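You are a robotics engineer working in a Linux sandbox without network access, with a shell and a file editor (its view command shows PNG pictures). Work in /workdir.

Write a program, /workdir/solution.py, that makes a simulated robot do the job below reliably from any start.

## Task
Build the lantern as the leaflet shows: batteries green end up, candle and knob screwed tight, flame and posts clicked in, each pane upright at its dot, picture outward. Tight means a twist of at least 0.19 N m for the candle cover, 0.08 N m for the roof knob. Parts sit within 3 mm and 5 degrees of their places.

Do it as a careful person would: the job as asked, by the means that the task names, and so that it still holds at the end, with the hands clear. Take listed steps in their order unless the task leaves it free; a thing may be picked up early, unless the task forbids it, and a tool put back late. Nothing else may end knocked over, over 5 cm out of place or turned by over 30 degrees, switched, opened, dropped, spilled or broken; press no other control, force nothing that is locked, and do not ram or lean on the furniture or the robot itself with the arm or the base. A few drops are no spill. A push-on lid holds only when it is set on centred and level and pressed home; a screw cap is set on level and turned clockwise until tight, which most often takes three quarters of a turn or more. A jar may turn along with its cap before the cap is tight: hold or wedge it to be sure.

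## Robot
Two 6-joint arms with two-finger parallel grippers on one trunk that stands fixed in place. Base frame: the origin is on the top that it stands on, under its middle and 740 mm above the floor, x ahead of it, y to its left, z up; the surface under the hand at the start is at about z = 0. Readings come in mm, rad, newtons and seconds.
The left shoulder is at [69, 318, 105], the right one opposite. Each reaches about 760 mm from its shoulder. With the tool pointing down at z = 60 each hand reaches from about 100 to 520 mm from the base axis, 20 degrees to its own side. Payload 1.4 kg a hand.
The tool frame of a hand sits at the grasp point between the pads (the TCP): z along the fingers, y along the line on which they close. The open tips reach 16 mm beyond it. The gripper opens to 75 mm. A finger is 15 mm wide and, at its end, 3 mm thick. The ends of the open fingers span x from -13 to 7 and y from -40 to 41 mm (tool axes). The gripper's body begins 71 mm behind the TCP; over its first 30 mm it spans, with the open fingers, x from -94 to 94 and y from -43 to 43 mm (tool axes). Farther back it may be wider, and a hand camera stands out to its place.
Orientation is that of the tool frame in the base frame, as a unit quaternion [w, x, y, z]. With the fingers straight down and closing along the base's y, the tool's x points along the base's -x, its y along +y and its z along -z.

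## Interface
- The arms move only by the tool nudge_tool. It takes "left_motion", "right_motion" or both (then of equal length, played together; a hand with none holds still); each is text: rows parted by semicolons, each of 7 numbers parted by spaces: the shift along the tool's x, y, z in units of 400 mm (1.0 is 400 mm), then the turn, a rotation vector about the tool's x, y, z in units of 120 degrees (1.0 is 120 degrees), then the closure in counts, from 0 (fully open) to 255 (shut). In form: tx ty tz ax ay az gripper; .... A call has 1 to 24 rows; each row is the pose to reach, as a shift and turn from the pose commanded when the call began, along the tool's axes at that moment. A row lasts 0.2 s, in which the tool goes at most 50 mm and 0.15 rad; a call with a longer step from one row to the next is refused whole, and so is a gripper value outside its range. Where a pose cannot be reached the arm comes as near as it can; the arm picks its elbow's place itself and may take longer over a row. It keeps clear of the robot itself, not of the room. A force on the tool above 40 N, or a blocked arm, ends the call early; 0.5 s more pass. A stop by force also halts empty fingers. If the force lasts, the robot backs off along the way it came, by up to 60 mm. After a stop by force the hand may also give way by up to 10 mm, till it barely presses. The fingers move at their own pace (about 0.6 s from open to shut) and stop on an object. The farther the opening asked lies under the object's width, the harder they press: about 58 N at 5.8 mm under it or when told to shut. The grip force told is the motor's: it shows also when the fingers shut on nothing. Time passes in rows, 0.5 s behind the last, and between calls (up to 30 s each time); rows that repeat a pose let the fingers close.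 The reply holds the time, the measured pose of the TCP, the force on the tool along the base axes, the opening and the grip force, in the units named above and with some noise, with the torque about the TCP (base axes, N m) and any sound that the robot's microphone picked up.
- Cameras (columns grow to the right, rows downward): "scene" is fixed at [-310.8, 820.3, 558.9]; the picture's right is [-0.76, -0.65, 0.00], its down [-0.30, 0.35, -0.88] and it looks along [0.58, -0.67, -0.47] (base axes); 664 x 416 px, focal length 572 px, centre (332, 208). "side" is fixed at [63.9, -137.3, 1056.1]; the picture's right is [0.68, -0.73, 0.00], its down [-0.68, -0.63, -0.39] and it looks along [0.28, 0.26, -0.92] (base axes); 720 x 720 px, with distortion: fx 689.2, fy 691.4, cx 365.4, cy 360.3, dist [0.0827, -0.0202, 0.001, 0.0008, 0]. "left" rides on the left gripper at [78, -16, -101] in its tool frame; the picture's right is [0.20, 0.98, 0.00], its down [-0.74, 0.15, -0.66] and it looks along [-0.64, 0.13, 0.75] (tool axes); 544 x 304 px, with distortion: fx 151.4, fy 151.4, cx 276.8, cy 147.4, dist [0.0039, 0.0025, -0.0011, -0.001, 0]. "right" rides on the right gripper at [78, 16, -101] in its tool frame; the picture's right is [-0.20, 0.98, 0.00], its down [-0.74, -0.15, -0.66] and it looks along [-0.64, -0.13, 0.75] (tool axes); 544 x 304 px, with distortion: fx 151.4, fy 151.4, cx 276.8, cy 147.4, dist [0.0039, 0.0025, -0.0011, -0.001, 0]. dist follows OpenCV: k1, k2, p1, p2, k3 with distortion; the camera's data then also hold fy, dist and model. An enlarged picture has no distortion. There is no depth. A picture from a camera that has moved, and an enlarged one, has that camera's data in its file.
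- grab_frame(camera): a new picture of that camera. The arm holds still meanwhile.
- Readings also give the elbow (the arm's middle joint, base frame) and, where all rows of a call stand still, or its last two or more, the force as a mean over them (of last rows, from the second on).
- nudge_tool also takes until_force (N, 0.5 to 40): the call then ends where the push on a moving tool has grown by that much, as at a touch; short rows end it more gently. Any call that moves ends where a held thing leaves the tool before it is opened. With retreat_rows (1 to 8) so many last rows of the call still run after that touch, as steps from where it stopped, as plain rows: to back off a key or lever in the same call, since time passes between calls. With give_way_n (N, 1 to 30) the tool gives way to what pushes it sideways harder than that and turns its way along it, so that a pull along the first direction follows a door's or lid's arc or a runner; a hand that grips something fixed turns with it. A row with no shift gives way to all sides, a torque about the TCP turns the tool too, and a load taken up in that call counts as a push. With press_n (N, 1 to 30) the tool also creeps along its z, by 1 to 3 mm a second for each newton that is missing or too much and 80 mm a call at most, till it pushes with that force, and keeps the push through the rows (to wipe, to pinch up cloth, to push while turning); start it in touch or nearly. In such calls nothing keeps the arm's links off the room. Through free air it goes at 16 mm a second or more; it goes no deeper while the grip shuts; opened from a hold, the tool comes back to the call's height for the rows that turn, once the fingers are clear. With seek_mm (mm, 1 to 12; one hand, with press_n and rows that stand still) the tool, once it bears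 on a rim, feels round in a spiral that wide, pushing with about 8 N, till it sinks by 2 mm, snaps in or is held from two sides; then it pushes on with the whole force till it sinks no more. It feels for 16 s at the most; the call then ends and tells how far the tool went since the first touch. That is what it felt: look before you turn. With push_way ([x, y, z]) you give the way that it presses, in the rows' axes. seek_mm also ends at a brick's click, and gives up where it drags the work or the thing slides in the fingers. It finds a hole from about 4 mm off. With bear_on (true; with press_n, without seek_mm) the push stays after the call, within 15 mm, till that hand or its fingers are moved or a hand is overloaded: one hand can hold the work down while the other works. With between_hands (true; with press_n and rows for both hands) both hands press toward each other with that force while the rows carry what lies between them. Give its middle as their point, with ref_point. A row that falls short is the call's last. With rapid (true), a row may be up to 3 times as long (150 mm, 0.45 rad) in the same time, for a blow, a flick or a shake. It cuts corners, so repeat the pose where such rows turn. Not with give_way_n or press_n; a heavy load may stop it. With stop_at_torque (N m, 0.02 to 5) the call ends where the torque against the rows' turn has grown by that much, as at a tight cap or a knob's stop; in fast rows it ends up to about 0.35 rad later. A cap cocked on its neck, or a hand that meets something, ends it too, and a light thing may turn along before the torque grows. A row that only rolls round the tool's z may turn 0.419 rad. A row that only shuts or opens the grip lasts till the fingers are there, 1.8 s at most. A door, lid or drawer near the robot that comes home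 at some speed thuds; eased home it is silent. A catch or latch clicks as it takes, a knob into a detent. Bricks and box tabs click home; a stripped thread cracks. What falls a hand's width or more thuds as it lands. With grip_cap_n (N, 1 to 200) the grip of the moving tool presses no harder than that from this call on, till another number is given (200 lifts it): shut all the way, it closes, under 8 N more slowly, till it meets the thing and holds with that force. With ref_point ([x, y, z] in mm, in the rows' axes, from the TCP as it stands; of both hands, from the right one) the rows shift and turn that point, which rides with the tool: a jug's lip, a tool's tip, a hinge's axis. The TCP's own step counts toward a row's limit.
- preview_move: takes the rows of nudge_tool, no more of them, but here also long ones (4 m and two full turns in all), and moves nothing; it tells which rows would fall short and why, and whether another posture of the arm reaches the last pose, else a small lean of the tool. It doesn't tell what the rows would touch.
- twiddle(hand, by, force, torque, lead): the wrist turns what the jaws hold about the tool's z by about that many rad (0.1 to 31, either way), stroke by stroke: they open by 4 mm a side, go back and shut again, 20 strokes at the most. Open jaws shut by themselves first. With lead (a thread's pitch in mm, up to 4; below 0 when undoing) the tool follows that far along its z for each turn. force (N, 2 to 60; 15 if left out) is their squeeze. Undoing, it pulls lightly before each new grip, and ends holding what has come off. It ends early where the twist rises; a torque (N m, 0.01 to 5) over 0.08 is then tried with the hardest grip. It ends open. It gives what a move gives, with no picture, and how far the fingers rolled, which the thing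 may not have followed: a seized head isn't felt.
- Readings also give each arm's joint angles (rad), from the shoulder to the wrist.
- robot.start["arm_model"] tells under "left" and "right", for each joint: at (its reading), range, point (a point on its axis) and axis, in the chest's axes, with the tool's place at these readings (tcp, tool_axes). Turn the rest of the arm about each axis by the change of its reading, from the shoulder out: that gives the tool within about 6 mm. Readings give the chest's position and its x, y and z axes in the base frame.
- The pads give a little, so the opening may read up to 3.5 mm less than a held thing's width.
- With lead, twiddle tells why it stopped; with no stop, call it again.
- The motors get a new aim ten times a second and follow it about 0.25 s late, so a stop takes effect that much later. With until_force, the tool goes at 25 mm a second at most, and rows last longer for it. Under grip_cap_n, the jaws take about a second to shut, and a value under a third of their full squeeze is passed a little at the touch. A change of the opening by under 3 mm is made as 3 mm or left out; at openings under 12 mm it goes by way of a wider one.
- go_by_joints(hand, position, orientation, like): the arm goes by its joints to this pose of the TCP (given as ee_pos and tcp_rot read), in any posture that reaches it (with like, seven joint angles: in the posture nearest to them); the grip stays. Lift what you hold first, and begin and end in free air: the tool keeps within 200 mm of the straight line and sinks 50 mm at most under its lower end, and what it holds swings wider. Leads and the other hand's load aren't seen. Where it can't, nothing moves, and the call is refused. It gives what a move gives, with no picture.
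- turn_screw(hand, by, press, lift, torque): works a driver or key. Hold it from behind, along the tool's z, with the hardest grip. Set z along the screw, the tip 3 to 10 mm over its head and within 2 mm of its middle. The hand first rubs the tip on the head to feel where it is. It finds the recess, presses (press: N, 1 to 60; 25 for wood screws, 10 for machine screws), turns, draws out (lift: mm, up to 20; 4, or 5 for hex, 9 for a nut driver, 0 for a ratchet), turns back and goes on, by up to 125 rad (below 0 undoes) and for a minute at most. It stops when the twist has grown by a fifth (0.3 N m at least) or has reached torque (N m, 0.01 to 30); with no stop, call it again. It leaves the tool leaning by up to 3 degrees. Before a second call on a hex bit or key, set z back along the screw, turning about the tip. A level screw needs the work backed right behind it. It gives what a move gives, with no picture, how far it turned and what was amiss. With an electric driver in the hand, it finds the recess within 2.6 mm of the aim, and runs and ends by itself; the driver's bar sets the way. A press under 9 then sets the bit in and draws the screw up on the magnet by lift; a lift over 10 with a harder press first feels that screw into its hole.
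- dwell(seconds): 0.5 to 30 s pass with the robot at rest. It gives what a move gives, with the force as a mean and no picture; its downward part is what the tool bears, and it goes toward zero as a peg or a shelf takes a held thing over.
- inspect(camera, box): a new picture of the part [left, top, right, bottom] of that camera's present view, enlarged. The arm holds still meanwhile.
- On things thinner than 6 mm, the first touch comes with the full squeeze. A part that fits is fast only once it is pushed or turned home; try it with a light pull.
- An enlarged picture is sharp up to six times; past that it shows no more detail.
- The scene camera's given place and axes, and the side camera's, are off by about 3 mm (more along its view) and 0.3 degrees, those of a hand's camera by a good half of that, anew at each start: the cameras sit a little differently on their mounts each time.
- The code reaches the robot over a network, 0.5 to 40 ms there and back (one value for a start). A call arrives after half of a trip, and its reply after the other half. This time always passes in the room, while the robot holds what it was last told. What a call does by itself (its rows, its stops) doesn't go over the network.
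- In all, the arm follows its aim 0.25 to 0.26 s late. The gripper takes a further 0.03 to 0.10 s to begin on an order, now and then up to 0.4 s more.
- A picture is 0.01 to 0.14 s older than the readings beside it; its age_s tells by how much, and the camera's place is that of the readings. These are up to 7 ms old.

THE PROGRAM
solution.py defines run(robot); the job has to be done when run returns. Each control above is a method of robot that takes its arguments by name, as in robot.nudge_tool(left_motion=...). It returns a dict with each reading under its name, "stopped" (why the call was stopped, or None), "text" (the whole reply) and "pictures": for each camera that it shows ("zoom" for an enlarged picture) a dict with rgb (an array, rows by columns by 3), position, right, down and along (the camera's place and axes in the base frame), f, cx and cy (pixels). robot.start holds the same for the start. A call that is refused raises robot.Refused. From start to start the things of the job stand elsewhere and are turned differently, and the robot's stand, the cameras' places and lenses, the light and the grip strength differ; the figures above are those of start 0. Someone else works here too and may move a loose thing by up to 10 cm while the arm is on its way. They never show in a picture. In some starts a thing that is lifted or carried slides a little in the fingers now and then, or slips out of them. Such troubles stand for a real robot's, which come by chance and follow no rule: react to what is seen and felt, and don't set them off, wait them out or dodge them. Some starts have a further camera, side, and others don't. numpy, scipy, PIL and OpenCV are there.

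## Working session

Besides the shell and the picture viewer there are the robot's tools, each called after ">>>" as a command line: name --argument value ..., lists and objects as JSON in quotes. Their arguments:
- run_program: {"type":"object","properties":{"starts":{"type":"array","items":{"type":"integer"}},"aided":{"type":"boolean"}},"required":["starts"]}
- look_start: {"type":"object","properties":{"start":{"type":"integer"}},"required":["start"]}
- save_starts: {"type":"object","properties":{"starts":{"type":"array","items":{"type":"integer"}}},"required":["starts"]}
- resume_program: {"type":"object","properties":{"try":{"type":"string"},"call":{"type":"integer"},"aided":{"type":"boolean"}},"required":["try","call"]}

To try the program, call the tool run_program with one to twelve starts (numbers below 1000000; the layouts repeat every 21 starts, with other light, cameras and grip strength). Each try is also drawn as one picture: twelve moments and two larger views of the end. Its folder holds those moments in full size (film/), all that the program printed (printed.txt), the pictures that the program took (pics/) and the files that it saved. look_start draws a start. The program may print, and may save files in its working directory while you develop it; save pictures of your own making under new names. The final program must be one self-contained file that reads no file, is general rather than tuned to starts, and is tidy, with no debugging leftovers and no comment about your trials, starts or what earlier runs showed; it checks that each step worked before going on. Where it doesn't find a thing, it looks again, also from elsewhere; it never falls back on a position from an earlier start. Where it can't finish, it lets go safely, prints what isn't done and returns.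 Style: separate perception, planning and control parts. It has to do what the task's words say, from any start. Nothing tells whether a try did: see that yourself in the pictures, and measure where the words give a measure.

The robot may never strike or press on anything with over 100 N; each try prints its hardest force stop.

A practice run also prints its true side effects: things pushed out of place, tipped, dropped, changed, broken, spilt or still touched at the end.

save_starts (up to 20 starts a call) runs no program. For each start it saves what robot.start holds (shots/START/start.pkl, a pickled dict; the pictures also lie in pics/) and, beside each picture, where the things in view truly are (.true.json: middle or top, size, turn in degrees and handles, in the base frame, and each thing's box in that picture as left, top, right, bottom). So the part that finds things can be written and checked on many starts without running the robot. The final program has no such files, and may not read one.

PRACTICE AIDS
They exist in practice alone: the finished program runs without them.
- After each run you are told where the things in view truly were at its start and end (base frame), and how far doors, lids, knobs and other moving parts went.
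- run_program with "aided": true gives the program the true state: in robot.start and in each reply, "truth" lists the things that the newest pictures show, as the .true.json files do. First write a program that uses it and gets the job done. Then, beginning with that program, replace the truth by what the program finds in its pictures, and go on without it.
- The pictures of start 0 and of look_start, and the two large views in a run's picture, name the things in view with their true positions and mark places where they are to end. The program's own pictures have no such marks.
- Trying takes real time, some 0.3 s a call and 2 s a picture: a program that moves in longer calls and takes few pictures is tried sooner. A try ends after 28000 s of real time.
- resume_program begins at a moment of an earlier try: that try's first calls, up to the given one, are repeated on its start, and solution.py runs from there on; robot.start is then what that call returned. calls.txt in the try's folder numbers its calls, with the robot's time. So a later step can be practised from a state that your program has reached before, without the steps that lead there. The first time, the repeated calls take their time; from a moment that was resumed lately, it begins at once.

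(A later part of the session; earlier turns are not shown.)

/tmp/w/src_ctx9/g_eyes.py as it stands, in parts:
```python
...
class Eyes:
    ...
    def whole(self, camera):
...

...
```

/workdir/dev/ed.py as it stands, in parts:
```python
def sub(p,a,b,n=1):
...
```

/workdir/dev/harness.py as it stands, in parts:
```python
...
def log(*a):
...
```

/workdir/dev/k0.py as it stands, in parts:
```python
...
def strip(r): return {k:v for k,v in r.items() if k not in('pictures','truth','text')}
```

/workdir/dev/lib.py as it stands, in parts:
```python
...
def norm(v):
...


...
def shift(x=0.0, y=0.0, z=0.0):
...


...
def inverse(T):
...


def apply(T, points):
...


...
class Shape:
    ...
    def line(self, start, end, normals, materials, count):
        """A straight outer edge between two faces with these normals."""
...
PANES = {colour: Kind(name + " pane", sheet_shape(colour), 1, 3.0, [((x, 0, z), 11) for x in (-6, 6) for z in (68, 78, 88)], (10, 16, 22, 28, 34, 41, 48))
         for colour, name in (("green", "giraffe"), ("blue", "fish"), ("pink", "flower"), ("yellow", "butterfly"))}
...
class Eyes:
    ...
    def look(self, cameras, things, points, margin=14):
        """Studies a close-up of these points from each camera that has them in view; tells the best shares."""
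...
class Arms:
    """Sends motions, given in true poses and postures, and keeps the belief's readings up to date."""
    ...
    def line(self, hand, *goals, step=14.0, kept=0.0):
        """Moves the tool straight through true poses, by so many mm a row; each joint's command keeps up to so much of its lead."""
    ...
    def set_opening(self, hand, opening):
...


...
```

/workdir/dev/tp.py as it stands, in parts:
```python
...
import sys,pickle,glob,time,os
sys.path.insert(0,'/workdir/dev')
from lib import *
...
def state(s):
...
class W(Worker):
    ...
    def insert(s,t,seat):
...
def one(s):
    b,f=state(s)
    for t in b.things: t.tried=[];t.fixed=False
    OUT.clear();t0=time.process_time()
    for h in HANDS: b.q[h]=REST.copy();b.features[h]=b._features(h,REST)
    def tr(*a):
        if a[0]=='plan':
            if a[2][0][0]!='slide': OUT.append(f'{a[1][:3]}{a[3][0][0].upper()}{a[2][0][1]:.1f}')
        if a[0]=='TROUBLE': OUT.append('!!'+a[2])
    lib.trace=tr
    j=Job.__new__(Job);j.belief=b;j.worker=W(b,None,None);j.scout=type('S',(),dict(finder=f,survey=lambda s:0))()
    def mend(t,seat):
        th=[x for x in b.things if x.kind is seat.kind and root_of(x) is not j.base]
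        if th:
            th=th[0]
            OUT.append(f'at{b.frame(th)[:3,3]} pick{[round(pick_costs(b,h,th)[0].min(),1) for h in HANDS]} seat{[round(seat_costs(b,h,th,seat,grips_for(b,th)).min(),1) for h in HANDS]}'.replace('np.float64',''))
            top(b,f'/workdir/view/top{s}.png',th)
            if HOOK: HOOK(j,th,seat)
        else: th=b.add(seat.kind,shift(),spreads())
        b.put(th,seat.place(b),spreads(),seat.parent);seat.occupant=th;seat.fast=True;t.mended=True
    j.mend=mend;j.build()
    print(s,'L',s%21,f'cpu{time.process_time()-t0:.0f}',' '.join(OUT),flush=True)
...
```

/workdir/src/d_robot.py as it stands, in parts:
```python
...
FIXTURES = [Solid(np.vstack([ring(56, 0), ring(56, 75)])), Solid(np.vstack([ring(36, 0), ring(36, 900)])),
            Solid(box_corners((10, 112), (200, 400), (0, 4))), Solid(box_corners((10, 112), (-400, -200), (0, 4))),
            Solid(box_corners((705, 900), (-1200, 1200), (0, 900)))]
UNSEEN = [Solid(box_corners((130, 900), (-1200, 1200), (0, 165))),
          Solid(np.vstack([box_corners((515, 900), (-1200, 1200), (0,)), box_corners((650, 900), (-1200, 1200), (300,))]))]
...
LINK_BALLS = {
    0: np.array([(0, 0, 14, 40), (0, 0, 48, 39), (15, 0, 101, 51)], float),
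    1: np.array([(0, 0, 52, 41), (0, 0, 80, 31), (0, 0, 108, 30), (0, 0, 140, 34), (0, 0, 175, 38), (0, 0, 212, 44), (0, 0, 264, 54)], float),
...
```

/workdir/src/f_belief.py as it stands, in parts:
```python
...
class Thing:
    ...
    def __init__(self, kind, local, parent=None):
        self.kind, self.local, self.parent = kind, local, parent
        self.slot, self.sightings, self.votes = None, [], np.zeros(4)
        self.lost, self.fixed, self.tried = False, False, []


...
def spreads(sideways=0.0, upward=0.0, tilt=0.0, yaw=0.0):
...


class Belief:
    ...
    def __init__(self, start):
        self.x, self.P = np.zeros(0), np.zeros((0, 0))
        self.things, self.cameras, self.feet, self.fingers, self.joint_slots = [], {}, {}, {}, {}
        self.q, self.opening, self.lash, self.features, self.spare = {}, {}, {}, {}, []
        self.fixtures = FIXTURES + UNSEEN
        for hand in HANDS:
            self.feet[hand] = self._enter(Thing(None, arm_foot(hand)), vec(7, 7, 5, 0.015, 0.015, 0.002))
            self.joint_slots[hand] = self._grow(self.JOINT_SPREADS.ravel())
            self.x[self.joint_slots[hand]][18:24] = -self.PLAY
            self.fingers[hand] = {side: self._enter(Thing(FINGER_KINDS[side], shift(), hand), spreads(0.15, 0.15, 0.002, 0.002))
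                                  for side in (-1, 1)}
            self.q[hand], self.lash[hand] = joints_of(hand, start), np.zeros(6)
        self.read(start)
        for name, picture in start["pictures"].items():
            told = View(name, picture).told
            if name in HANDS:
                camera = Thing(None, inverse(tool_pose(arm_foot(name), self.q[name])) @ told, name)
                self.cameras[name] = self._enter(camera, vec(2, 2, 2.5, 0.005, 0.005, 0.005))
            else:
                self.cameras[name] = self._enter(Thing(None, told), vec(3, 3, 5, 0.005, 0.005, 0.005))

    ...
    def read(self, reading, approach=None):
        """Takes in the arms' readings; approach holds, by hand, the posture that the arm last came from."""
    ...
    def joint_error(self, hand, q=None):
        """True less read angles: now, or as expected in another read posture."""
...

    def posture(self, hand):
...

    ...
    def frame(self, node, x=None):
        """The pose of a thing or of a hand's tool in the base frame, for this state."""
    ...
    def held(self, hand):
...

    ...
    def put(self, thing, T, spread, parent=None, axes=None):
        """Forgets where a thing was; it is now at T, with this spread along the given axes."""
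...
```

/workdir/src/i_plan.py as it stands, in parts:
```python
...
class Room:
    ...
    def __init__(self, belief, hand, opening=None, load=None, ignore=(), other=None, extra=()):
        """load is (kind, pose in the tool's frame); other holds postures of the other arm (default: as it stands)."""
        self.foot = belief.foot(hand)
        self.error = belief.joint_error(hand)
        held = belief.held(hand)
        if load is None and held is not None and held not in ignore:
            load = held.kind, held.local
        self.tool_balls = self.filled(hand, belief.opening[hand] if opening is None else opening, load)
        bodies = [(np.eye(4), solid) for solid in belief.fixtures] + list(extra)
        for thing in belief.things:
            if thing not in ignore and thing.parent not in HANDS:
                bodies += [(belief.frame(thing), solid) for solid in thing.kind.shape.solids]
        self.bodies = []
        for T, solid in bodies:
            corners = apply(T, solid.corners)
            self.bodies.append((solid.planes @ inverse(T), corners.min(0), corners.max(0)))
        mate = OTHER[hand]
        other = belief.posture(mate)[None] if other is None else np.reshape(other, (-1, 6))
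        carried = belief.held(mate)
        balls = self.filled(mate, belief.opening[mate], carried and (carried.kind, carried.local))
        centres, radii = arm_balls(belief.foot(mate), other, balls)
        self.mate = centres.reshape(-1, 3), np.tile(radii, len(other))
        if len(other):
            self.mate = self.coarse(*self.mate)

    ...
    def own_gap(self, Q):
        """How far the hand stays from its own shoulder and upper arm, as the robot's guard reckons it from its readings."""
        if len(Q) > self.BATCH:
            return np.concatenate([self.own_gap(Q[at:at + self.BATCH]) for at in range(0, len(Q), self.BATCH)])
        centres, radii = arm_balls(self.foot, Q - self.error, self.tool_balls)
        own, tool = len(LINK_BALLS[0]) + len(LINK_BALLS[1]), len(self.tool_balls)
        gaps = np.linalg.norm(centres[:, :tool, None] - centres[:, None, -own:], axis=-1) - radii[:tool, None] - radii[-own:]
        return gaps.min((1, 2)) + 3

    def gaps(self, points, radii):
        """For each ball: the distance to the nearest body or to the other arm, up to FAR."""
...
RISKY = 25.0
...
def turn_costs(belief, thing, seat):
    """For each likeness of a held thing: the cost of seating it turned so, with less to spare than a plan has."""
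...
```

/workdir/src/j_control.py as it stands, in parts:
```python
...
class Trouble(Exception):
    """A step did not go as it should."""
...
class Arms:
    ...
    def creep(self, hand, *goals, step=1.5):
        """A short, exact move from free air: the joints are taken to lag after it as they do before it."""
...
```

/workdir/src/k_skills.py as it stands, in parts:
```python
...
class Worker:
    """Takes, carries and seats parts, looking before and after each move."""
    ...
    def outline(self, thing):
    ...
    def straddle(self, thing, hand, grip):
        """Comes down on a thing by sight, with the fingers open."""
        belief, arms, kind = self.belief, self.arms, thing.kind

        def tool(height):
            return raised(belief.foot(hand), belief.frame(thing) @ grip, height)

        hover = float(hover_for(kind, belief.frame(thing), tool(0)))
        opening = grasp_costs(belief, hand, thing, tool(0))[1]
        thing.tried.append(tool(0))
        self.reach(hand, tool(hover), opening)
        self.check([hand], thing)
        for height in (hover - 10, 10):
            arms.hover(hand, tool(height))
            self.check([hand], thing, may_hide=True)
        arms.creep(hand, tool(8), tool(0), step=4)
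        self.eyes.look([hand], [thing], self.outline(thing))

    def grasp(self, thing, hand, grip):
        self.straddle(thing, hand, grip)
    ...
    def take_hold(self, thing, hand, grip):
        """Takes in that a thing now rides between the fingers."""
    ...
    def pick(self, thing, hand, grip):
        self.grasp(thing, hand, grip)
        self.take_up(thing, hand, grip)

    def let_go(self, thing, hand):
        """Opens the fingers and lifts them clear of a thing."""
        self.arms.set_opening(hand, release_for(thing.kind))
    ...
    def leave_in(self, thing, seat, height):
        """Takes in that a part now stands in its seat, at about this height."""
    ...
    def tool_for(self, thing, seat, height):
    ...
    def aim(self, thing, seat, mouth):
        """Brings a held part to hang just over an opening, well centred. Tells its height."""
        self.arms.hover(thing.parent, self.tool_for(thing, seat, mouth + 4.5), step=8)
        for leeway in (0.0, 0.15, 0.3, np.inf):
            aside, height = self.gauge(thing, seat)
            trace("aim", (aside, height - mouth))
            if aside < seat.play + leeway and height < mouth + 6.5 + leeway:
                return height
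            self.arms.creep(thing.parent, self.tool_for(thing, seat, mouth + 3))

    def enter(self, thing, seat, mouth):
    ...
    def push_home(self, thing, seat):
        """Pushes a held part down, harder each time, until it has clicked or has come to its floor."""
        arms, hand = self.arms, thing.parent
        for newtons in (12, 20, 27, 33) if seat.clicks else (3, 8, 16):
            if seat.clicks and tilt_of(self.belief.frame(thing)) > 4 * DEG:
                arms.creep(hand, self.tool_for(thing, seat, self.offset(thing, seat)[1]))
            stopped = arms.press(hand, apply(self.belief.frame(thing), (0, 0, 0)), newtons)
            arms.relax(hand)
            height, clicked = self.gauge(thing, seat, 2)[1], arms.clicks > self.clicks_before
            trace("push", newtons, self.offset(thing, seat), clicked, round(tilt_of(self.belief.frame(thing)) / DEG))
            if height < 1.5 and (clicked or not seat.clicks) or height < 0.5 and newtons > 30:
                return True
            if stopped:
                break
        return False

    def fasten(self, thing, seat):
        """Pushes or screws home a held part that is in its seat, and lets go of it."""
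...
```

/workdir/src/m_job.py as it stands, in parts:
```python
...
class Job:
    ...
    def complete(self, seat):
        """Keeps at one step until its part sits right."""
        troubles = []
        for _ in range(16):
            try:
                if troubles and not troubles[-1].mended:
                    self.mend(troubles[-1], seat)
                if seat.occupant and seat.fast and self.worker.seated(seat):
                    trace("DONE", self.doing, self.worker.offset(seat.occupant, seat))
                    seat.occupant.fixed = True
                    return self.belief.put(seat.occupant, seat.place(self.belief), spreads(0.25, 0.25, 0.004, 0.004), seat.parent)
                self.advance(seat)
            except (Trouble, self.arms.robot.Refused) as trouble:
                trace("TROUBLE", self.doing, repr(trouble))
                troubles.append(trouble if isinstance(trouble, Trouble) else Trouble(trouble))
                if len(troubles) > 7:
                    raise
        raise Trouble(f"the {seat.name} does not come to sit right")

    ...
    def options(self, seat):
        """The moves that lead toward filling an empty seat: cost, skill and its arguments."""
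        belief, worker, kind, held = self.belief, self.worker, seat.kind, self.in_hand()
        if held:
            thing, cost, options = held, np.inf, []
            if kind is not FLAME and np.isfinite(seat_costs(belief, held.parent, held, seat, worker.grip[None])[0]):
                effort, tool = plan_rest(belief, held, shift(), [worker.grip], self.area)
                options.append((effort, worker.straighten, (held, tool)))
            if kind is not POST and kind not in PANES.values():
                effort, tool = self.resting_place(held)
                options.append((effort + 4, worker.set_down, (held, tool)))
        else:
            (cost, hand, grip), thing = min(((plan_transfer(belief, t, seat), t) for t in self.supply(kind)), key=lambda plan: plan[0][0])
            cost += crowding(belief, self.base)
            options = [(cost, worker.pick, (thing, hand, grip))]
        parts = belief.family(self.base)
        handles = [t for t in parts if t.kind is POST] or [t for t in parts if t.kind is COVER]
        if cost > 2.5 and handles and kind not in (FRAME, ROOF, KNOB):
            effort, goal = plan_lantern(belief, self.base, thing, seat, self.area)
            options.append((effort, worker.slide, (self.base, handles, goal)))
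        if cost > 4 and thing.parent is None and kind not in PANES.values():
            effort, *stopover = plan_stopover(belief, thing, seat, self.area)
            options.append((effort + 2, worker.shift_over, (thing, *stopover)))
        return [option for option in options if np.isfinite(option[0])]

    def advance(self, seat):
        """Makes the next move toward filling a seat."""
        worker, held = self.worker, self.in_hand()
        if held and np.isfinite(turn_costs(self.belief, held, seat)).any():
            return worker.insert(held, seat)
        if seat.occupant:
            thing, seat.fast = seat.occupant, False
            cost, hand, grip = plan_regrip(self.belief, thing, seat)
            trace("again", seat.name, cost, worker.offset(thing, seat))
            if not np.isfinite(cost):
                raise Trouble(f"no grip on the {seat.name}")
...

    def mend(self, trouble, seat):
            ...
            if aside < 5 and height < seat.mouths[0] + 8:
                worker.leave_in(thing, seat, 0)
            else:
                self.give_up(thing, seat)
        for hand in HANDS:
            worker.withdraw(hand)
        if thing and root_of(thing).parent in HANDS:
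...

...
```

View /workdir/view/m.png

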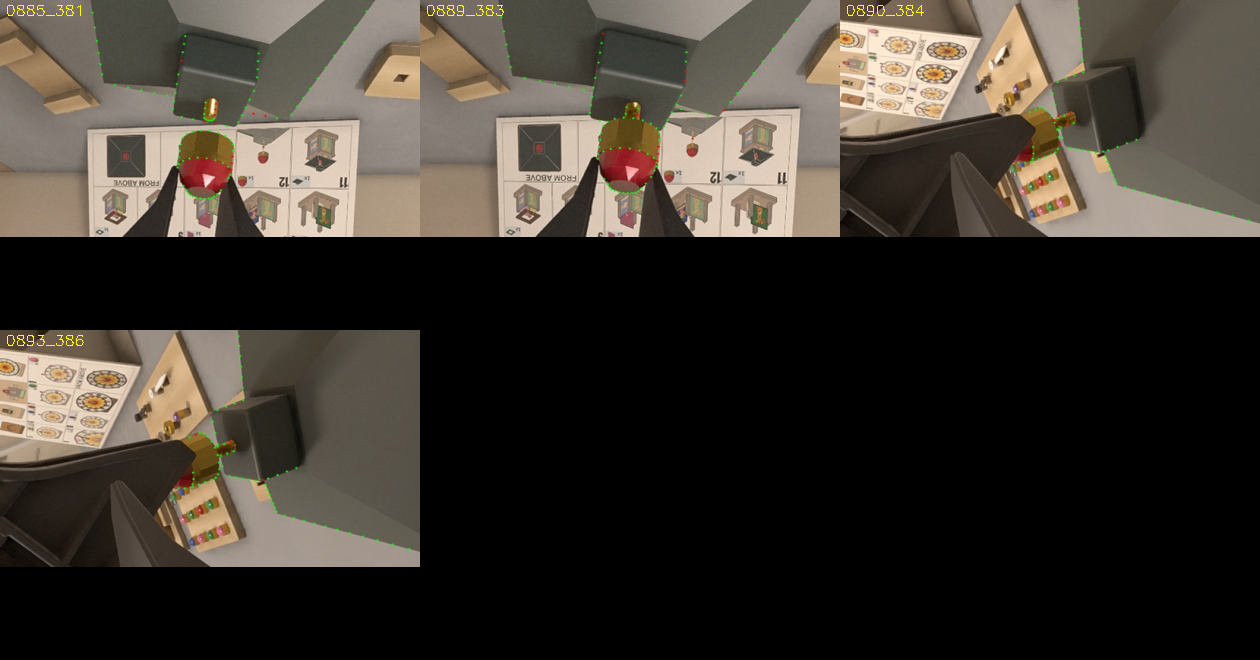

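```bash
cd /workdir && cat > /tmp/w/e6.py <<'E'
import sys;sys.path.insert(0,'/workdir/dev')
from ed import *
sub('src/k_skills.py','''        arms.creep(hand, tool(8), tool(0), step=4)
        self.eyes.look([hand], [thing], self.outline(thing))

''','''        for way in ((8, 0), (0,), (0,)):
            arms.creep(hand, *(tool(height) for height in way), step=4)
            self.eyes.look([hand], [thing], self.outline(thing))
            miss = apply(inverse(tool(0)) @ belief.frame(hand), (0, 0, 8)) - (0, 0, 8)
            trace("miss", miss.round(1))
            if math.hypot(miss[0], miss[2]) < 3.5 and abs(miss[1]) < 5:
                return
            if norm(miss) > 6:
                break
        raise Trouble(f"the fingers do not come down round the {kind.name}")

''')
sub('src/k_skills.py','''            if aside < seat.play + leeway and height < mouth + 6.5 + leeway:
                return height
            self.arms.creep(thing.parent, self.tool_for(thing, seat, mouth + 3))
''','''            if aside < seat.play + leeway and height < mouth + 6.5 + 3 * leeway:
                return height
            self.arms.creep(thing.parent, self.tool_for(thing, seat, mouth + 3))
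        raise Trouble(f"the {thing.kind.name} cannot be brought over its seat")
''')
sub('src/k_skills.py','for leeway in (0.0, 0.15, 0.3, np.inf):','for leeway in (0.0, 0.15, 0.3, 1.5, 3.0):')
sub('src/m_job.py','''        if held and np.isfinite(turn_costs(self.belief, held, seat)).any():
            return worker.insert(held, seat)
''','''        if held and seat.moves[-2:] != [worker.insert] * 2 and np.isfinite(turn_costs(self.belief, held, seat)).any():
            seat.moves.append(worker.insert)
            return worker.insert(held, seat)
''')
sub('src/m_job.py','''            thing, cost, options = held, np.inf, []
''','''            thing, cost, options = held, np.inf, [(turn_costs(belief, held, seat).min() + RISKY, worker.insert, (held, seat))]
''')
sub('src/m_job.py','''        troubles = []
''','''        troubles, self.belief.wariness = [], 0.0
''')
sub('src/f_belief.py','''        self.fixtures = FIXTURES + UNSEEN
''','''        self.fixtures, self.wariness = FIXTURES + UNSEEN, 0.0
''')
sub('src/i_plan.py','''        self.error = belief.joint_error(hand)
''','''        self.error, self.wariness = belief.joint_error(hand), belief.wariness
''')
sub('src/i_plan.py','return gaps.min((1, 2)) + 3','return gaps.min((1, 2)) + 3 - self.wariness')
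sub('src/j_control.py','''            if stopped:
                self.aim[hand], self.adrift[hand] = self.belief.q[hand].copy(), True
''','''            if stopped:
                self.aim[hand], self.adrift[hand] = self.belief.q[hand].copy(), True
            if "the robot's body" in reply["text"]:
                self.belief.wariness = min(self.belief.wariness + 2.5, 10)
''')
sub('src/d_robot.py','(15, 0, 101, 51)','(15, 0, 101, 55)')
sub('dev/tp.py','b,f=state(s)\n','b,f=state(s);b.wariness=0\n')
E
python /tmp/w/e6.py && dev/build.sh; export OMP_NUM_THREADS=1; python dev/tp.py 113 123 119 115 2>&1 | cut -c1-280; grep -h "robot's body" runs/03[56]*/log.txt | grep -v 'out of reach' | head -3
```

```text
123 L 18 cpu13 midL0.1 secL0.7 thiR1.3 canL0.2 flaL5.6 posL0.1 posL0.2 SLIDE(0,60) posL0.3 posL0.2 SLIDE(23,105) girL0.9 SLIDE(0,90) fisL1.7 SLIDE(0,90) floL1.4 SLIDE(0,75) butL1.1 topR0.2 rooL0.5 knoR3.9
113 L 8 cpu14 midR0.1 secR0.8 thiR0.3 canR0.1 flaR22.8 SQ flaR21.2 SQ flaR17.6 STOP90 flaR4.7 posL0.2 posL0.2 posL0.2 posR1.1 SLIDE(0,150) girR0.3 fisL2.3 SLIDE(0,135) floR0.2 SLIDE(0,90) butR0.2 topR0.1 rooR0.7 knoR3.8
115 L 10 cpu7 midR0.1 secR0.4 thiR0.5 canR0.1 flaR12.0 STOP90 flaR4.3 posL0.1 posL0.1 posL0.1 posL0.1 girL0.3 SLIDE(0,120) fisL1.0 SLIDE(0,60) floL1.4 butR0.4 topR0.1 rooR0.5 knoR3.8
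119 L 14 cpu14 midL0.1 secL1.0 thiR0.9 canL0.1 flaL5.8 posL0.1 posL0.1 posL0.1 posL0.6 SLIDE(15,90) girL2.0 SLIDE(0,120) fisL0.4 SLIDE(0,90) floL0.4 SLIDE(0,105) butL1.1 topL0.1 rooL0.8 knoL4.1
```

```bash
cd /workdir && cat > /tmp/w/e7.py <<'E'
import sys;sys.path.insert(0,'/workdir/dev')
from ed import *
sub('src/f_belief.py','self.lost, self.fixed, self.tried = False, False, []','self.lost, self.fixed, self.tried, self.slot_in = False, False, [], None')
E
cat > dev/drop.py <<'E'
import os,sys
exec(open('/workdir/dev/whole.py').read())
import numpy as np
PLANS=eval(open('/workdir/dev/drops.txt').read())
PLAN=list(PLANS.get(int(os.getcwd().split('start')[-1]),[]))
def due(thing,phase):
    for p in PLAN:
        if thing and p[0] in thing.kind.name and p[1]==phase:
            PLAN.remove(p);log('     TROUBLE FORCED DROP',p);return True
def drop(arms,hand):
    arms.set_opening(hand,min(arms.belief.opening[hand]+8,75));arms.set_opening(hand,0)
_take_up=lib.Worker.take_up
def take_up(self,thing,hand,grip):
    if due(thing,'low'):
        self.take_hold(thing,hand,grip);self.arms.line(hand,lib.shift(0,0,7)@self.belief.frame(hand));drop(self.arms,hand)
    _take_up(self,thing,hand,grip)
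    if due(thing,'lift'): drop(self.arms,hand)
lib.Worker.take_up=take_up
_follow=lib.Arms.follow
def follow(self,hand,path,*a,**k):
    if due(self.belief.held(hand),'carry'):
        _follow(self,hand,[(self.belief.posture(hand)+path[0])/2],*a,**k);drop(self,hand)
    _follow(self,hand,path,*a,**k)
lib.Arms.follow=follow
_aim=lib.Worker.aim
def aim(self,thing,seat,mouth):
    if due(thing,'seat'): drop(self.arms,thing.parent)
    return _aim(self,thing,seat,mouth)
lib.Worker.aim=aim
E
cat > dev/drops.txt <<'E'
{151:[('battery','lift'),('flame','carry'),('knob','lift')],
 160:[('cover','lift'),('post','lift'),('frame','lift')],
 162:[('battery','carry'),('post','carry'),('roof','lift')],
 164:[('flame','seat'),('frame','carry'),('knob','carry')],
 166:[('battery','seat'),('cover','carry'),('fish','low')],
 167:[('post','low'),('post','seat'),('roof','seat'),('knob','seat')]}
E
python - <<'E'
import sys;sys.path.insert(0,'/workdir/dev')
from ed import *
sub('src/f_belief.py','self.lost, self.fixed, self.tried = False, False, []','self.lost, self.fixed, self.tried, self.home = False, False, [], None')
sub('src/k_skills.py','''        self.grasp(thing, hand, grip)
        self.take_up(thing, hand, grip)

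    def let_go''','''        self.grasp(thing, hand, grip)
        thing.home = thing.home or (thing.parent, thing.local)
        self.take_up(thing, hand, grip)

    def let_go''')
sub('src/m_job.py','''                worker.leave_in(thing, seat, 0)
            else:''','''                worker.leave_in(thing, seat, 0)
            elif thing.kind in PANES.values():
                rack, slot = thing.home
                belief.put(thing, belief.frame(rack) @ slot, spreads(2, 2, 0.05, 0.02), rack)
            else:''')
E
dev/build.sh; cp dev/drop.py solution.py
```

```text
(no output)
```

>>> run_program --starts '[151,160,162,164,166,167,175,218]'

```text
start 151: the program ran to its end; ended at 1296 s after 1441 calls; force stops 0; side effects: none; picture: runs/037_start151/film.png
truly, at the start (base frame, mm): lantern base middle [307.0, -70.0, 19.0], turned -90.0 degrees; battery middle [352.0, -221.0, 25.0], turned 39.0 degrees; battery middle [316.0, -212.0, 25.0], turned -38.0 degrees; battery middle [149.0, -434.0, 25.0], turned 99.0 degrees; giraffe pane middle [272.0, 84.0, 60.0], turned -80.0 degrees; fish pane middle [333.0, 217.0, 60.0], turned -80.0 degrees; flower pane middle [255.0, 203.0, 60.0], turned -80.0 degrees; butterfly pane middle [355.0, 99.0, 60.0], turned -80.0 degrees; top frame middle [463.0, -382.0, 22.0], turned -62.0 degrees; lantern roof middle [470.0, -151.0, 35.0], turned 6.0 degrees; candle cover middle [139.0, -196.0, 31.0], turned -138.0 degrees; flame tip middle [319.0, -470.0, 6.0], turned -134.0 degrees; lantern post middle [526.0, 297.0, 71.0], turned -112.0 degrees; lantern post middle [507.0, 248.0, 71.0], turned -112.0 degrees; lantern post middle [487.0, 200.0, 71.0], turned -112.0 degrees; lantern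 post middle [468.0, 152.0, 71.0], turned -112.0 degrees
truly, at the end (base frame, mm): lantern base middle [285.0, -80.0, 19.0], turned 3.0 degrees; battery middle [301.0, -79.0, 49.0], turned 24.0 degrees; battery middle [285.0, -80.0, 49.0], turned 85.0 degrees; battery middle [268.0, -81.0, 49.0], turned -1.0 degrees; giraffe pane middle [287.0, -128.0, 79.0], turned 3.0 degrees; fish pane middle [333.0, -77.0, 79.0], turned 93.0 degrees; flower pane middle [282.0, -32.0, 79.0], turned -177.0 degrees; butterfly pane middle [237.0, -82.0, 79.0], turned -87.0 degrees; top frame middle [285.0, -80.0, 138.0], turned -87.0 degrees; lantern roof middle [285.0, -80.0, 170.0], turned -88.0 degrees; candle cover middle [285.0, -80.0, 55.0], turned 150.0 degrees; flame tip middle [285.0, -80.0, 96.0], turned -12.0 degrees; lantern post middle [239.0, -130.0, 77.0], turned 2.0 degrees; lantern post middle [234.0, -35.0, 77.0], turned 3.0 degrees; lantern post middle [330.0, -30.0, 77.0], turned -88.0 degrees; lantern post middle [335.0, -125.0, 77.0], turned -88.0 degrees
The lantern is built.

start 160: the program ran to its end; ended at 608 s after 1044 calls; force stops 0; side effects: none; picture: runs/037_start160/film.png
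truly, at the start (base frame, mm): lantern base middle [236.0, 214.0, 19.0], turned -90.0 degrees; battery middle [47.0, -68.0, 25.0], turned 154.0 degrees; battery middle [82.0, -73.0, 25.0], turned 91.0 degrees; battery middle [305.0, 115.0, 25.0], turned 82.0 degrees; giraffe pane middle [256.0, 389.0, 60.0], turned -64.0 degrees; fish pane middle [278.0, 534.0, 60.0], turned -64.0 degrees; flower pane middle [207.0, 498.0, 60.0], turned -64.0 degrees; butterfly pane middle [331.0, 426.0, 60.0], turned -64.0 degrees; top frame middle [371.0, -89.0, 22.0], turned -83.0 degrees; lantern roof middle [411.0, 125.0, 35.0], turned -82.0 degrees; candle cover middle [104.0, 73.0, 31.0], turned -58.0 degrees; flame tip middle [409.0, 7.0, 6.0], turned 21.0 degrees; lantern post middle [427.0, 481.0, 71.0], turned -85.0 degrees; lantern post middle [431.0, 429.0, 71.0], turned -85.0 degrees; lantern post middle [436.0, 377.0, 71.0], turned -85.0 degrees; lantern post middle [440.0, 325.0, 71.0], turned -85.0 degrees
truly, at the end (base frame, mm): 
Not done: candle cover and the steps after it (the candle cover does not go in).

start 162: the program ran to its end; ended at 554 s after 1104 calls; force stops 0; side effects: none; picture: runs/037_start162/film.png
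truly, at the start (base frame, mm): lantern base middle [292.0, -66.0, 19.0], turned -82.0 degrees; battery middle [186.0, -44.0, 25.0], turned 56.0 degrees; battery middle [128.0, -321.0, 25.0], turned 118.0 degrees; battery middle [406.0, -243.0, 25.0], turned -41.0 degrees; giraffe pane middle [188.0, 114.0, 60.0], turned -88.0 degrees; fish pane middle [267.0, 237.0, 60.0], turned -88.0 degrees; flower pane middle [187.0, 234.0, 60.0], turned -88.0 degrees; butterfly pane middle [272.0, 117.0, 60.0], turned -88.0 degrees; top frame middle [495.0, -358.0, 22.0], turned -96.0 degrees; lantern roof middle [471.0, -85.0, 35.0], turned -5.0 degrees; candle cover middle [464.0, -242.0, 31.0], turned -94.0 degrees; flame tip middle [376.0, -285.0, 6.0], turned 170.0 degrees; lantern post middle [471.0, 195.0, 71.0], turned -103.0 degrees; lantern post middle [460.0, 144.0, 71.0], turned -103.0 degrees; lantern post middle [449.0, 94.0, 71.0], turned -103.0 degrees; lantern post middle [437.0, 43.0, 71.0], turned -103.0 degrees
truly, at the end (base frame, mm): lantern base middle [292.0, -66.0, 19.0], turned -82.0 degrees; battery middle [145.0, -42.0, 7.0], turned 87.0 degrees; battery middle [289.0, -50.0, 49.0], turned 172.0 degrees; battery middle [292.0, -67.0, 49.0], turned -3.0 degrees; giraffe pane middle [188.0, 114.0, 60.0], turned -88.0 degrees; fish pane middle [267.0, 237.0, 60.0], turned -88.0 degrees; flower pane middle [187.0, 234.0, 60.0], turned -88.0 degrees; butterfly pane middle [272.0, 117.0, 60.0], turned -88.0 degrees; top frame middle [495.0, -358.0, 22.0], turned -96.0 degrees; lantern roof middle [471.0, -85.0, 35.0], turned -5.0 degrees; candle cover middle [464.0, -242.0, 31.0], turned -94.0 degrees; flame tip middle [376.0, -285.0, 6.0], turned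 170.0 degrees; lantern post middle [471.0, 195.0, 71.0], turned -103.0 degrees; lantern post middle [460.0, 144.0, 71.0], turned -103.0 degrees; lantern post middle [449.0, 94.0, 71.0], turned -103.0 degrees; lantern post middle [437.0, 43.0, 71.0], turned -103.0 degrees
Not done: third battery and the steps after it (the battery is not to be found).

start 164: the program ran to its end; ended at 625 s after 884 calls; force stops 0; side effects: none; picture: runs/037_start164/film.png
truly, at the start (base frame, mm): lantern base middle [307.0, -181.0, 19.0], turned 178.0 degrees; battery middle [466.0, -164.0, 25.0], turned -97.0 degrees; battery middle [470.0, -94.0, 25.0], turned 32.0 degrees; battery middle [287.0, -67.0, 25.0], turned -88.0 degrees; giraffe pane middle [242.0, 15.0, 60.0], turned -66.0 degrees; fish pane middle [270.0, 159.0, 60.0], turned -66.0 degrees; flower pane middle [197.0, 127.0, 60.0], turned -66.0 degrees; butterfly pane middle [319.0, 50.0, 60.0], turned -66.0 degrees; top frame middle [474.0, -472.0, 22.0], turned -110.0 degrees; lantern roof middle [473.0, -270.0, 35.0], turned -80.0 degrees; candle cover middle [187.0, -542.0, 31.0], turned 32.0 degrees; flame tip middle [253.0, -580.0, 6.0], turned -130.0 degrees; lantern post middle [466.0, 217.0, 71.0], turned -111.0 degrees; lantern post middle [448.0, 168.0, 71.0], turned -111.0 degrees; lantern post middle [430.0, 119.0, 71.0], turned -111.0 degrees; lantern post middle [411.0, 71.0, 71.0], turned -111.0 degrees
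truly, at the end (base frame, mm): lantern base middle [311.0, -169.0, 19.0], turned 157.0 degrees; battery middle [311.0, -169.0, 49.0], turned -104.0 degrees; battery middle [296.0, -162.0, 49.0], turned 11.0 degrees; battery middle [327.0, -176.0, 49.0], turned -110.0 degrees; giraffe pane middle [242.0, 15.0, 60.0], turned -66.0 degrees; fish pane middle [270.0, 159.0, 60.0], turned -66.0 degrees; flower pane middle [197.0, 127.0, 60.0], turned -66.0 degrees; butterfly pane middle [319.0, 50.0, 60.0], turned -66.0 degrees; top frame middle [474.0, -472.0, 22.0], turned -110.0 degrees; lantern roof middle [473.0, -270.0, 35.0], turned -80.0 degrees; candle cover middle [311.0, -169.0, 55.0], turned -80.0 degrees; flame tip middle [311.0, -163.0, 93.0], turned 172.0 degrees; lantern post middle [466.0, 217.0, 71.0], turned -111.0 degrees; lantern post middle [448.0, 168.0, 71.0], turned -111.0 degrees; lantern post middle [430.0, 119.0, 71.0], turned -111.0 degrees; lantern post middle [411.0, 71.0, 71.0], turned -111.0 degrees
Not done: flame and the steps after it (no way to bring the flame to its seat).

start 166: the program ran to its end; ended at 411 s after 602 calls; force stops 0; side effects: none; picture: runs/037_start166/film.png
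truly, at the start (base frame, mm): lantern base middle [198.0, 24.0, 19.0], turned -100.0 degrees; battery middle [523.0, -340.0, 25.0], turned 94.0 degrees; battery middle [182.0, 167.0, 25.0], turned -68.0 degrees; battery middle [363.0, 19.0, 25.0], turned 108.0 degrees; giraffe pane middle [236.0, 223.0, 60.0], turned -90.0 degrees; fish pane middle [320.0, 343.0, 60.0], turned -90.0 degrees; flower pane middle [240.0, 343.0, 60.0], turned -90.0 degrees; butterfly pane middle [320.0, 223.0, 60.0], turned -90.0 degrees; top frame middle [450.0, -241.0, 22.0], turned -88.0 degrees; lantern roof middle [467.0, -63.0, 35.0], turned -84.0 degrees; candle cover middle [349.0, -120.0, 31.0], turned -90.0 degrees; flame tip middle [270.0, -221.0, 22.0], turned 101.0 degrees; lantern post middle [441.0, 366.0, 71.0], turned -72.0 degrees; lantern post middle [457.0, 316.0, 71.0], turned -72.0 degrees; lantern post middle [473.0, 267.0, 71.0], turned -72.0 degrees; lantern post middle [489.0, 217.0, 71.0], turned -72.0 degrees
truly, at the end (base frame, mm): lantern base middle [107.0, -53.0, 19.0], turned -102.0 degrees; battery middle [336.0, -197.0, 7.0], turned -72.0 degrees; battery middle [182.0, 167.0, 25.0], turned -68.0 degrees; battery middle [108.0, -53.0, 49.0], turned 136.0 degrees; giraffe pane middle [236.0, 223.0, 60.0], turned -90.0 degrees; fish pane middle [320.0, 343.0, 60.0], turned -90.0 degrees; flower pane middle [240.0, 343.0, 60.0], turned -90.0 degrees; butterfly pane middle [320.0, 223.0, 60.0], turned -90.0 degrees; top frame middle [451.0, -241.0, 22.0], turned -88.0 degrees; lantern roof middle [467.0, -63.0, 35.0], turned -84.0 degrees; candle cover middle [349.0, -120.0, 31.0], turned -90.0 degrees; flame tip middle [270.0, -221.0, 22.0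], turned 101.0 degrees; lantern post middle [441.0, 366.0, 71.0], turned -72.0 degrees; lantern post middle [457.0, 316.0, 71.0], turned -72.0 degrees; lantern post middle [473.0, 267.0, 71.0], turned -72.0 degrees; lantern post middle [489.0, 217.0, 71.0], turned -72.0 degrees
Not done: middle battery and the steps after it (the battery is not to be found).

start 167: the simulator could not run this start; take another

start 175: the program ran to its end; ended at 1106 s after 1238 calls; force stops 0; side effects: none; picture: runs/037_start175/film.png
truly, at the start (base frame, mm): lantern base middle [308.0, 174.0, 19.0], turned -94.0 degrees; battery middle [296.0, -211.0, 25.0], turned -179.0 degrees; battery middle [347.0, -24.0, 25.0], turned 177.0 degrees; battery middle [179.0, -92.0, 25.0], turned -75.0 degrees; giraffe pane middle [298.0, 388.0, 60.0], turned -100.0 degrees; fish pane middle [402.0, 491.0, 60.0], turned -100.0 degrees; flower pane middle [324.0, 505.0, 60.0], turned -100.0 degrees; butterfly pane middle [381.0, 373.0, 60.0], turned -100.0 degrees; top frame middle [454.0, -51.0, 22.0], turned -82.0 degrees; lantern roof middle [467.0, 152.0, 35.0], turned 93.0 degrees; candle cover middle [172.0, 204.0, 31.0], turned 91.0 degrees; flame tip middle [186.0, 30.0, 6.0], turned -24.0 degrees; lantern post middle [484.0, 512.0, 71.0], turned -87.0 degrees; lantern post middle [487.0, 460.0, 71.0], turned -87.0 degrees; lantern post middle [490.0, 408.0, 71.0], turned -87.0 degrees; lantern post middle [493.0, 356.0, 71.0], turned -87.0 degrees
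truly, at the end (base frame, mm): lantern base middle [292.0, 200.0, 19.0], turned -102.0 degrees; battery middle [288.0, 185.0, 49.0], turned -130.0 degrees; battery middle [295.0, 217.0, 49.0], turned -132.0 degrees; battery middle [292.0, 201.0, 49.0], turned -22.0 degrees; giraffe pane middle [245.0, 210.0, 79.0], turned -102.0 degrees; fish pane middle [282.0, 153.0, 79.0], turned -12.0 degrees; flower pane middle [339.0, 191.0, 79.0], turned 78.0 degrees; butterfly pane middle [302.0, 247.0, 79.0], turned 168.0 degrees; top frame middle [292.0, 200.0, 138.0], turned -102.0 degrees; lantern roof middle [292.0, 200.0, 170.0], turned 167.0 degrees; candle cover middle [292.0, 200.0, 55.0], turned -112.0 degrees; flame tip middle [292.0, 200.0, 97.0], turned -103.0 degrees; lantern post middle [254.0, 257.0, 77.0], turned -101.0 degrees; lantern post middle [348.0, 238.0, 77.0], turned -103.0 degrees; lantern post middle [329.0, 144.0, 77.0], turned -101.0 degrees; lantern post middle [235.0, 163.0, 77.0], turned -100.0 degrees
The lantern is built.

start 218: the program ran to its end; ended at 1131 s after 1201 calls; force stops 0; side effects: none; picture: runs/037_start218/film.png
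truly, at the start (base frame, mm): lantern base middle [254.0, -158.0, 19.0], turned 43.0 degrees; battery middle [436.0, -323.0, 25.0], turned -76.0 degrees; battery middle [172.0, -376.0, 25.0], turned -107.0 degrees; battery middle [371.0, -369.0, 25.0], turned 154.0 degrees; giraffe pane middle [285.0, 37.0, 60.0], turned -100.0 degrees; fish pane middle [389.0, 140.0, 60.0], turned -100.0 degrees; flower pane middle [310.0, 154.0, 60.0], turned -100.0 degrees; butterfly pane middle [368.0, 22.0, 60.0], turned -100.0 degrees; top frame middle [472.0, -466.0, 22.0], turned -90.0 degrees; lantern roof middle [465.0, -170.0, 35.0], turned 15.0 degrees; candle cover middle [376.0, -309.0, 31.0], turned -82.0 degrees; flame tip middle [142.0, -315.0, 6.0], turned -166.0 degrees; lantern post middle [559.0, 171.0, 71.0], turned -111.0 degrees; lantern post middle [540.0, 122.0, 71.0], turned -111.0 degrees; lantern post middle [522.0, 73.0, 71.0], turned -111.0 degrees; lantern post middle [503.0, 25.0, 71.0], turned -111.0 degrees
truly, at the end (base frame, mm): lantern base middle [214.0, -136.0, 19.0], turned -38.0 degrees; battery middle [214.0, -136.0, 49.0], turned -101.0 degrees; battery middle [201.0, -127.0, 49.0], turned -70.0 degrees; battery middle [227.0, -147.0, 49.0], turned 158.0 degrees; giraffe pane middle [185.0, -174.0, 79.0], turned -38.0 degrees; fish pane middle [252.0, -166.0, 79.0], turned 52.0 degrees; flower pane middle [244.0, -99.0, 79.0], turned 142.0 degrees; butterfly pane middle [177.0, -106.0, 79.0], turned -128.0 degrees; top frame middle [214.0, -136.0, 138.0], turned -39.0 degrees; lantern roof middle [214.0, -136.0, 170.0], turned 50.0 degrees; candle cover middle [214.0, -136.0, 55.0], turned 57.0 degrees; flame tip middle [214.0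, -136.0, 97.0], turned 102.0 degrees; lantern post middle [206.0, -69.0, 77.0], turned 142.0 degrees; lantern post middle [222.0, -204.0, 77.0], turned 141.0 degrees; lantern post middle [282.0, -129.0, 77.0], turned 142.0 degrees; lantern post middle [147.0, -144.0, 77.0], turned 143.0 degrees
The lantern is built.
```

```bash
cd /workdir && dev/ls 037_start160 330 | sed -n 4,9p; echo; dev/ls 037_start162 330 | head -9; echo; dev/ls 037_start166 330 | head -6
```

```text
 plan candle cover [('pick', 0.1)] ['left' '10'] miss [0.1 -0.4 0.7] TROUBLE FORCED DROP ('cover', 'lift') TROUBLE candle cover Dropped('lost sight of the candle cover')feel_loads:2201 < play:2191 < play:69 < set_opening:2303 < drop:11 < take_up:17 < pick:2461 < advance:3003 < complete:2934=== CP 268 t182 trouble
 plan candle cover [('shift_over', 3.0)] ['right' '45'] TROUBLE candle cover Lost('lost sight of the candle cover')check:2337 < straddle:2420 < grasp:2433 < pick:2459 < shift_over:2667 < advance:3003 < complete:2934=== CP 299 t202 trouble
 plan candle cover [('shift_over', 3.7)] ['right' '65'] miss [0. 0.7 -0.5] plan candle cover [('pick', 0.1)] ['left' '10'] miss [-2. -1.1 0.1] aim [0.92 3.53] down 0 [1.37 -0.48] down 4 [1.58 -0.39] down 8 [1.69 -0.44] aim [2.67 0.44] aim [0.34 3.54] down 0 [1.52 -0.58] down 4 [1.48 -0.58] down 8 [1.46 -0.62] aim [1.31 3.29] aim
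 aim [0.61 5.2] down 0 [1.62 -0.59] down 4 [1.7 -0.59] down 8 [1.72 -0.62] aim [1.86 3.86] aim [0.67 2.82] down 0 [1.33 -0.4] down 4 [1.21 -0.52] down 8 [1.21 -0.64] aim [1.9 2.96] aim [1.32 3.72] aim [0.67 3.49] down 0 [1.55 -0.61] down 4 [1.57 -0.59] down 8 [1.6 -0.57] aim [0.56 2.7] down 0 [2.22 -0.48] aim [1.19 3.32] aim [1.
 plan candle cover [('straighten', 0.0), ('set_down', 4.0), ('insert', 25.0)] aim [0.31 5.06] down 0 [0.27 -0.59] down 4 [0.67 -0.61] down 8 [0.69 -0.59] aim [0.4 2.78] down 0 [0.55 -0.48] down 4 [0.65 -0.51] down 8 [0.74 -0.54] aim [1.24 3.34] aim [0.78 1.6] down 0 [2.03 -0.45] aim [0.71 3.19] down 0 [2.17 -0.43] aim [1.05 4.26
 aim [2.41 5.49] aim [0.76 3.61] down 0 [1.09 -0.54] down 4 [1.17 -0.48] down 8 [1.29 -0.55] aim [1.4 4.08] aim [0.7 3.16] down 0 [2.44 -0.52] aim [1.43 4.14] aim [1.56 3.77] aim [0.19 3.5] down 0 [1.25 -0.55] down 4 [1.34 -0.62] down 8 [1.24 -0.65] aim [2.2 3.61] aim [0.29 3.93] down 0 [2.5 -0.34] aim [0.06 3.86] down 0 [0.88 -

 plan middle battery [('pick', 0.1)] ['right' '12'] miss [0.3 0.1 0.4] TROUBLE FORCED DROP ('battery', 'carry') TROUBLE middle battery Dropped('lost sight of the battery')feel_loads:2201 < play:2191 < play:69 < set_opening:2303 < drop:11 < follow:22 < go:2242 < reach:2403 < approach:2515 < insert:2597 < advance:2985 < complete:2
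 TROUBLE middle battery Trouble('the battery is not to be found')recover:2869 < mend:3022 < mend:13 < complete:2929=== CP 316 t149 trouble
 plan middle battery [('pick', 0.1)] ['right' '12'] miss [0.9 0. 0.7] aim [1.93 6.75] aim [0.68 3.19] down 0 [0.64 -5.57] push 3 [0.97 -0.16] 1 DONE middle battery [0.32 -0.23]=== t177 c351 middle battery
 plan second battery [('shift_over', 5.0), ('pick', 5.7)] ['right' '30'] miss [-0.5 0.4 -0.2] plan second battery [('pick', 0.4)] ['right' '0'] miss [-0.2 0.1 -0.8] aim [1.91 4.85] aim [1.99 0.47] aim [1.01 1.85] aim [1. 2.98] down 0 [1.66 0.17] aim [0.69 3.76] aim [0.16 3.04] down 0 [0.79 -5.2] push 3 [0.35 -0.2] 1 DONE second 
 TROUBLE third battery Lost('lost sight of the battery')supply:2948 < options:2967 < advance:2997 < complete:2934=== CP 420 t231 trouble
 TROUBLE third battery Trouble('the battery is not to be found')recover:2869 < mend:3022 < mend:13 < complete:2929=== CP 590 t313 trouble
 TROUBLE third battery Lost('lost sight of the battery')supply:2948 < options:2967 < advance:2997 < complete:2934=== CP 590 t313 trouble
 TROUBLE third battery Trouble('the battery is not to be found')recover:2869 < mend:3022 < mend:13 < complete:2929=== CP 762 t398 trouble
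 TROUBLE third battery Lost('lost sight of the battery')supply:2948 < options:2967 < advance:2997 < complete:2934=== CP 762 t398 trouble

 plan middle battery [('pick', 0.1)] ['right' '12'] miss [-0. 1.3 0.3] TROUBLE FORCED DROP ('battery', 'seat') TROUBLE middle battery Dropped('lost sight of the battery')feel_loads:2201 < play:2191 < play:69 < set_opening:2303 < drop:11 < aim:27 < enter:2543 < insert:2602 < advance:2985 < complete:2934=== CP 137 t85 trouble
 TROUBLE middle battery Trouble('the battery is not to be found')recover:2869 < mend:3022 < mend:13 < complete:2929=== CP 312 t179 trouble
 plan middle battery [('pick', 0.1)] ['right' '12'] miss [-0.9 -0.3 -1.] jolted shake base 0.11 0.84 33.29 160.00 jolted shake base 0.19 0.72 44.31 125.08 jolted jolt base 0.19 0.77 44.31 131.50 jolted shake battery 0.34 0.62 131.50 139.53 jolted jolt battery 0.34 0.64 131.50 144.27 aim [18.02 2.62] jolted shake base 0.11 0.84 3
 jolted shake base 0.18 0.91 43.68 175.91 jolted jolt battery 0.28 0.71 175.91 190.57 jolted shake base 0.36 0.85 77.17 164.69 jolted jolt base 0.36 0.90 77.17 175.60 aim [14.85 5.99] jolted shake base 0.05 0.86 28.74 157.03 jolted jolt base 0.05 0.86 28.74 161.59 aim [14.68 1.07] jolted shake base 0.06 0.85 27.70 151.67 jolted 
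 plan middle battery [('straighten', 0.0), ('set_down', 4.0), ('insert', 25.0)] jolted shake base 0.10 0.85 37.71 170.09 jolted shake base 0.18 0.76 40.18 149.29 aim [12.73 4.36] jolted shake base 0.09 0.83 36.90 164.43 jolted jolt base 0.09 0.84 36.90 168.72 aim [13. 2.14] jolted shake base 0.12 0.83 35.61 160.44 jolted jolt ba
 aim [12.02 -9.69] jolted jolt battery 0.03 0.68 6.85 24.23 aim [13.66 -0.59] aim [12.8 1.67] aim [10.93 1.42] aim [10.89 1.24] TROUBLE middle battery Trouble('the battery cannot be brought over its seat')aim:2537 < aim:28 < enter:2543 < insert:2602 < advance:2985 < complete:2934=== CP 414 t300 trouble
```

```bash
cd /workdir && cat > /tmp/w/ms.py <<'E'
import glob,sys,numpy as np,collections
D=collections.defaultdict(list)
for r in sorted(glob.glob(f'/workdir/runs/{sys.argv[1]}_*')):
    k=None
    try: L=open(r+'/log.txt')
    except: continue
    for l in L:
        s=l.strip()
        if s.startswith('plan '): k=s.split('[')[0].split()[-1]; k='post' if k.isdigit() else k
        if s.startswith('miss'): D[k].append([float(v) for v in s[4:].replace('[','').replace(']','').split()])
for k,v in D.items():
    v=np.array(v);print(k,len(v),'xz',np.sort(np.hypot(v[:,0],v[:,2]))[-4:].round(1),'y',np.sort(abs(v[:,1]))[-3:])
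E
python /tmp/w/ms.py 037; for s in 151 175 218; do echo "$s $(grep -h 'TROUBLE' runs/037_start$s/log.txt | sed -e 's/ *TROUBLE //' | cut -c1-70 | tr '\n' ';')"; done
```

```text
battery 23 xz [1.6 1.6 1.8 2. ] y [1.2 1.3 1.3]
cover 7 xz [0.8 1.2 1.5 2. ] y [0.7 0.7 1.1]
flame 10 xz [1.4 1.6 1.7 2.2] y [0.6 0.7 0.9]
post 13 xz [1.3 1.5 1.8 3.8] y [1.5 1.6 1.6]
pane 24 xz [2.1 2.1 2.1 2.2] y [1.2 1.2 1.6]
frame 3 xz [0.4 0.4 1.5] y [0.3 0.5 0.7]
roof 3 xz [0.5 0.8 1.2] y [0.  0.6 1.1]
knob 6 xz [0.5 0.5 0.9 0.9] y [0.5 0.6 1.1]
151 FORCED DROP ('battery', 'lift');middle battery Dropped('lost sight of the battery');FORCED DROP ('flame', 'carry');flame Dropped('lost sight of the flame');flame Lost('lost sight of the flame');FORCED DROP ('knob', 'lift');knob Dropped('lost sight of the knob');
175 
218 flame Lost('lost sight of the flame');
```

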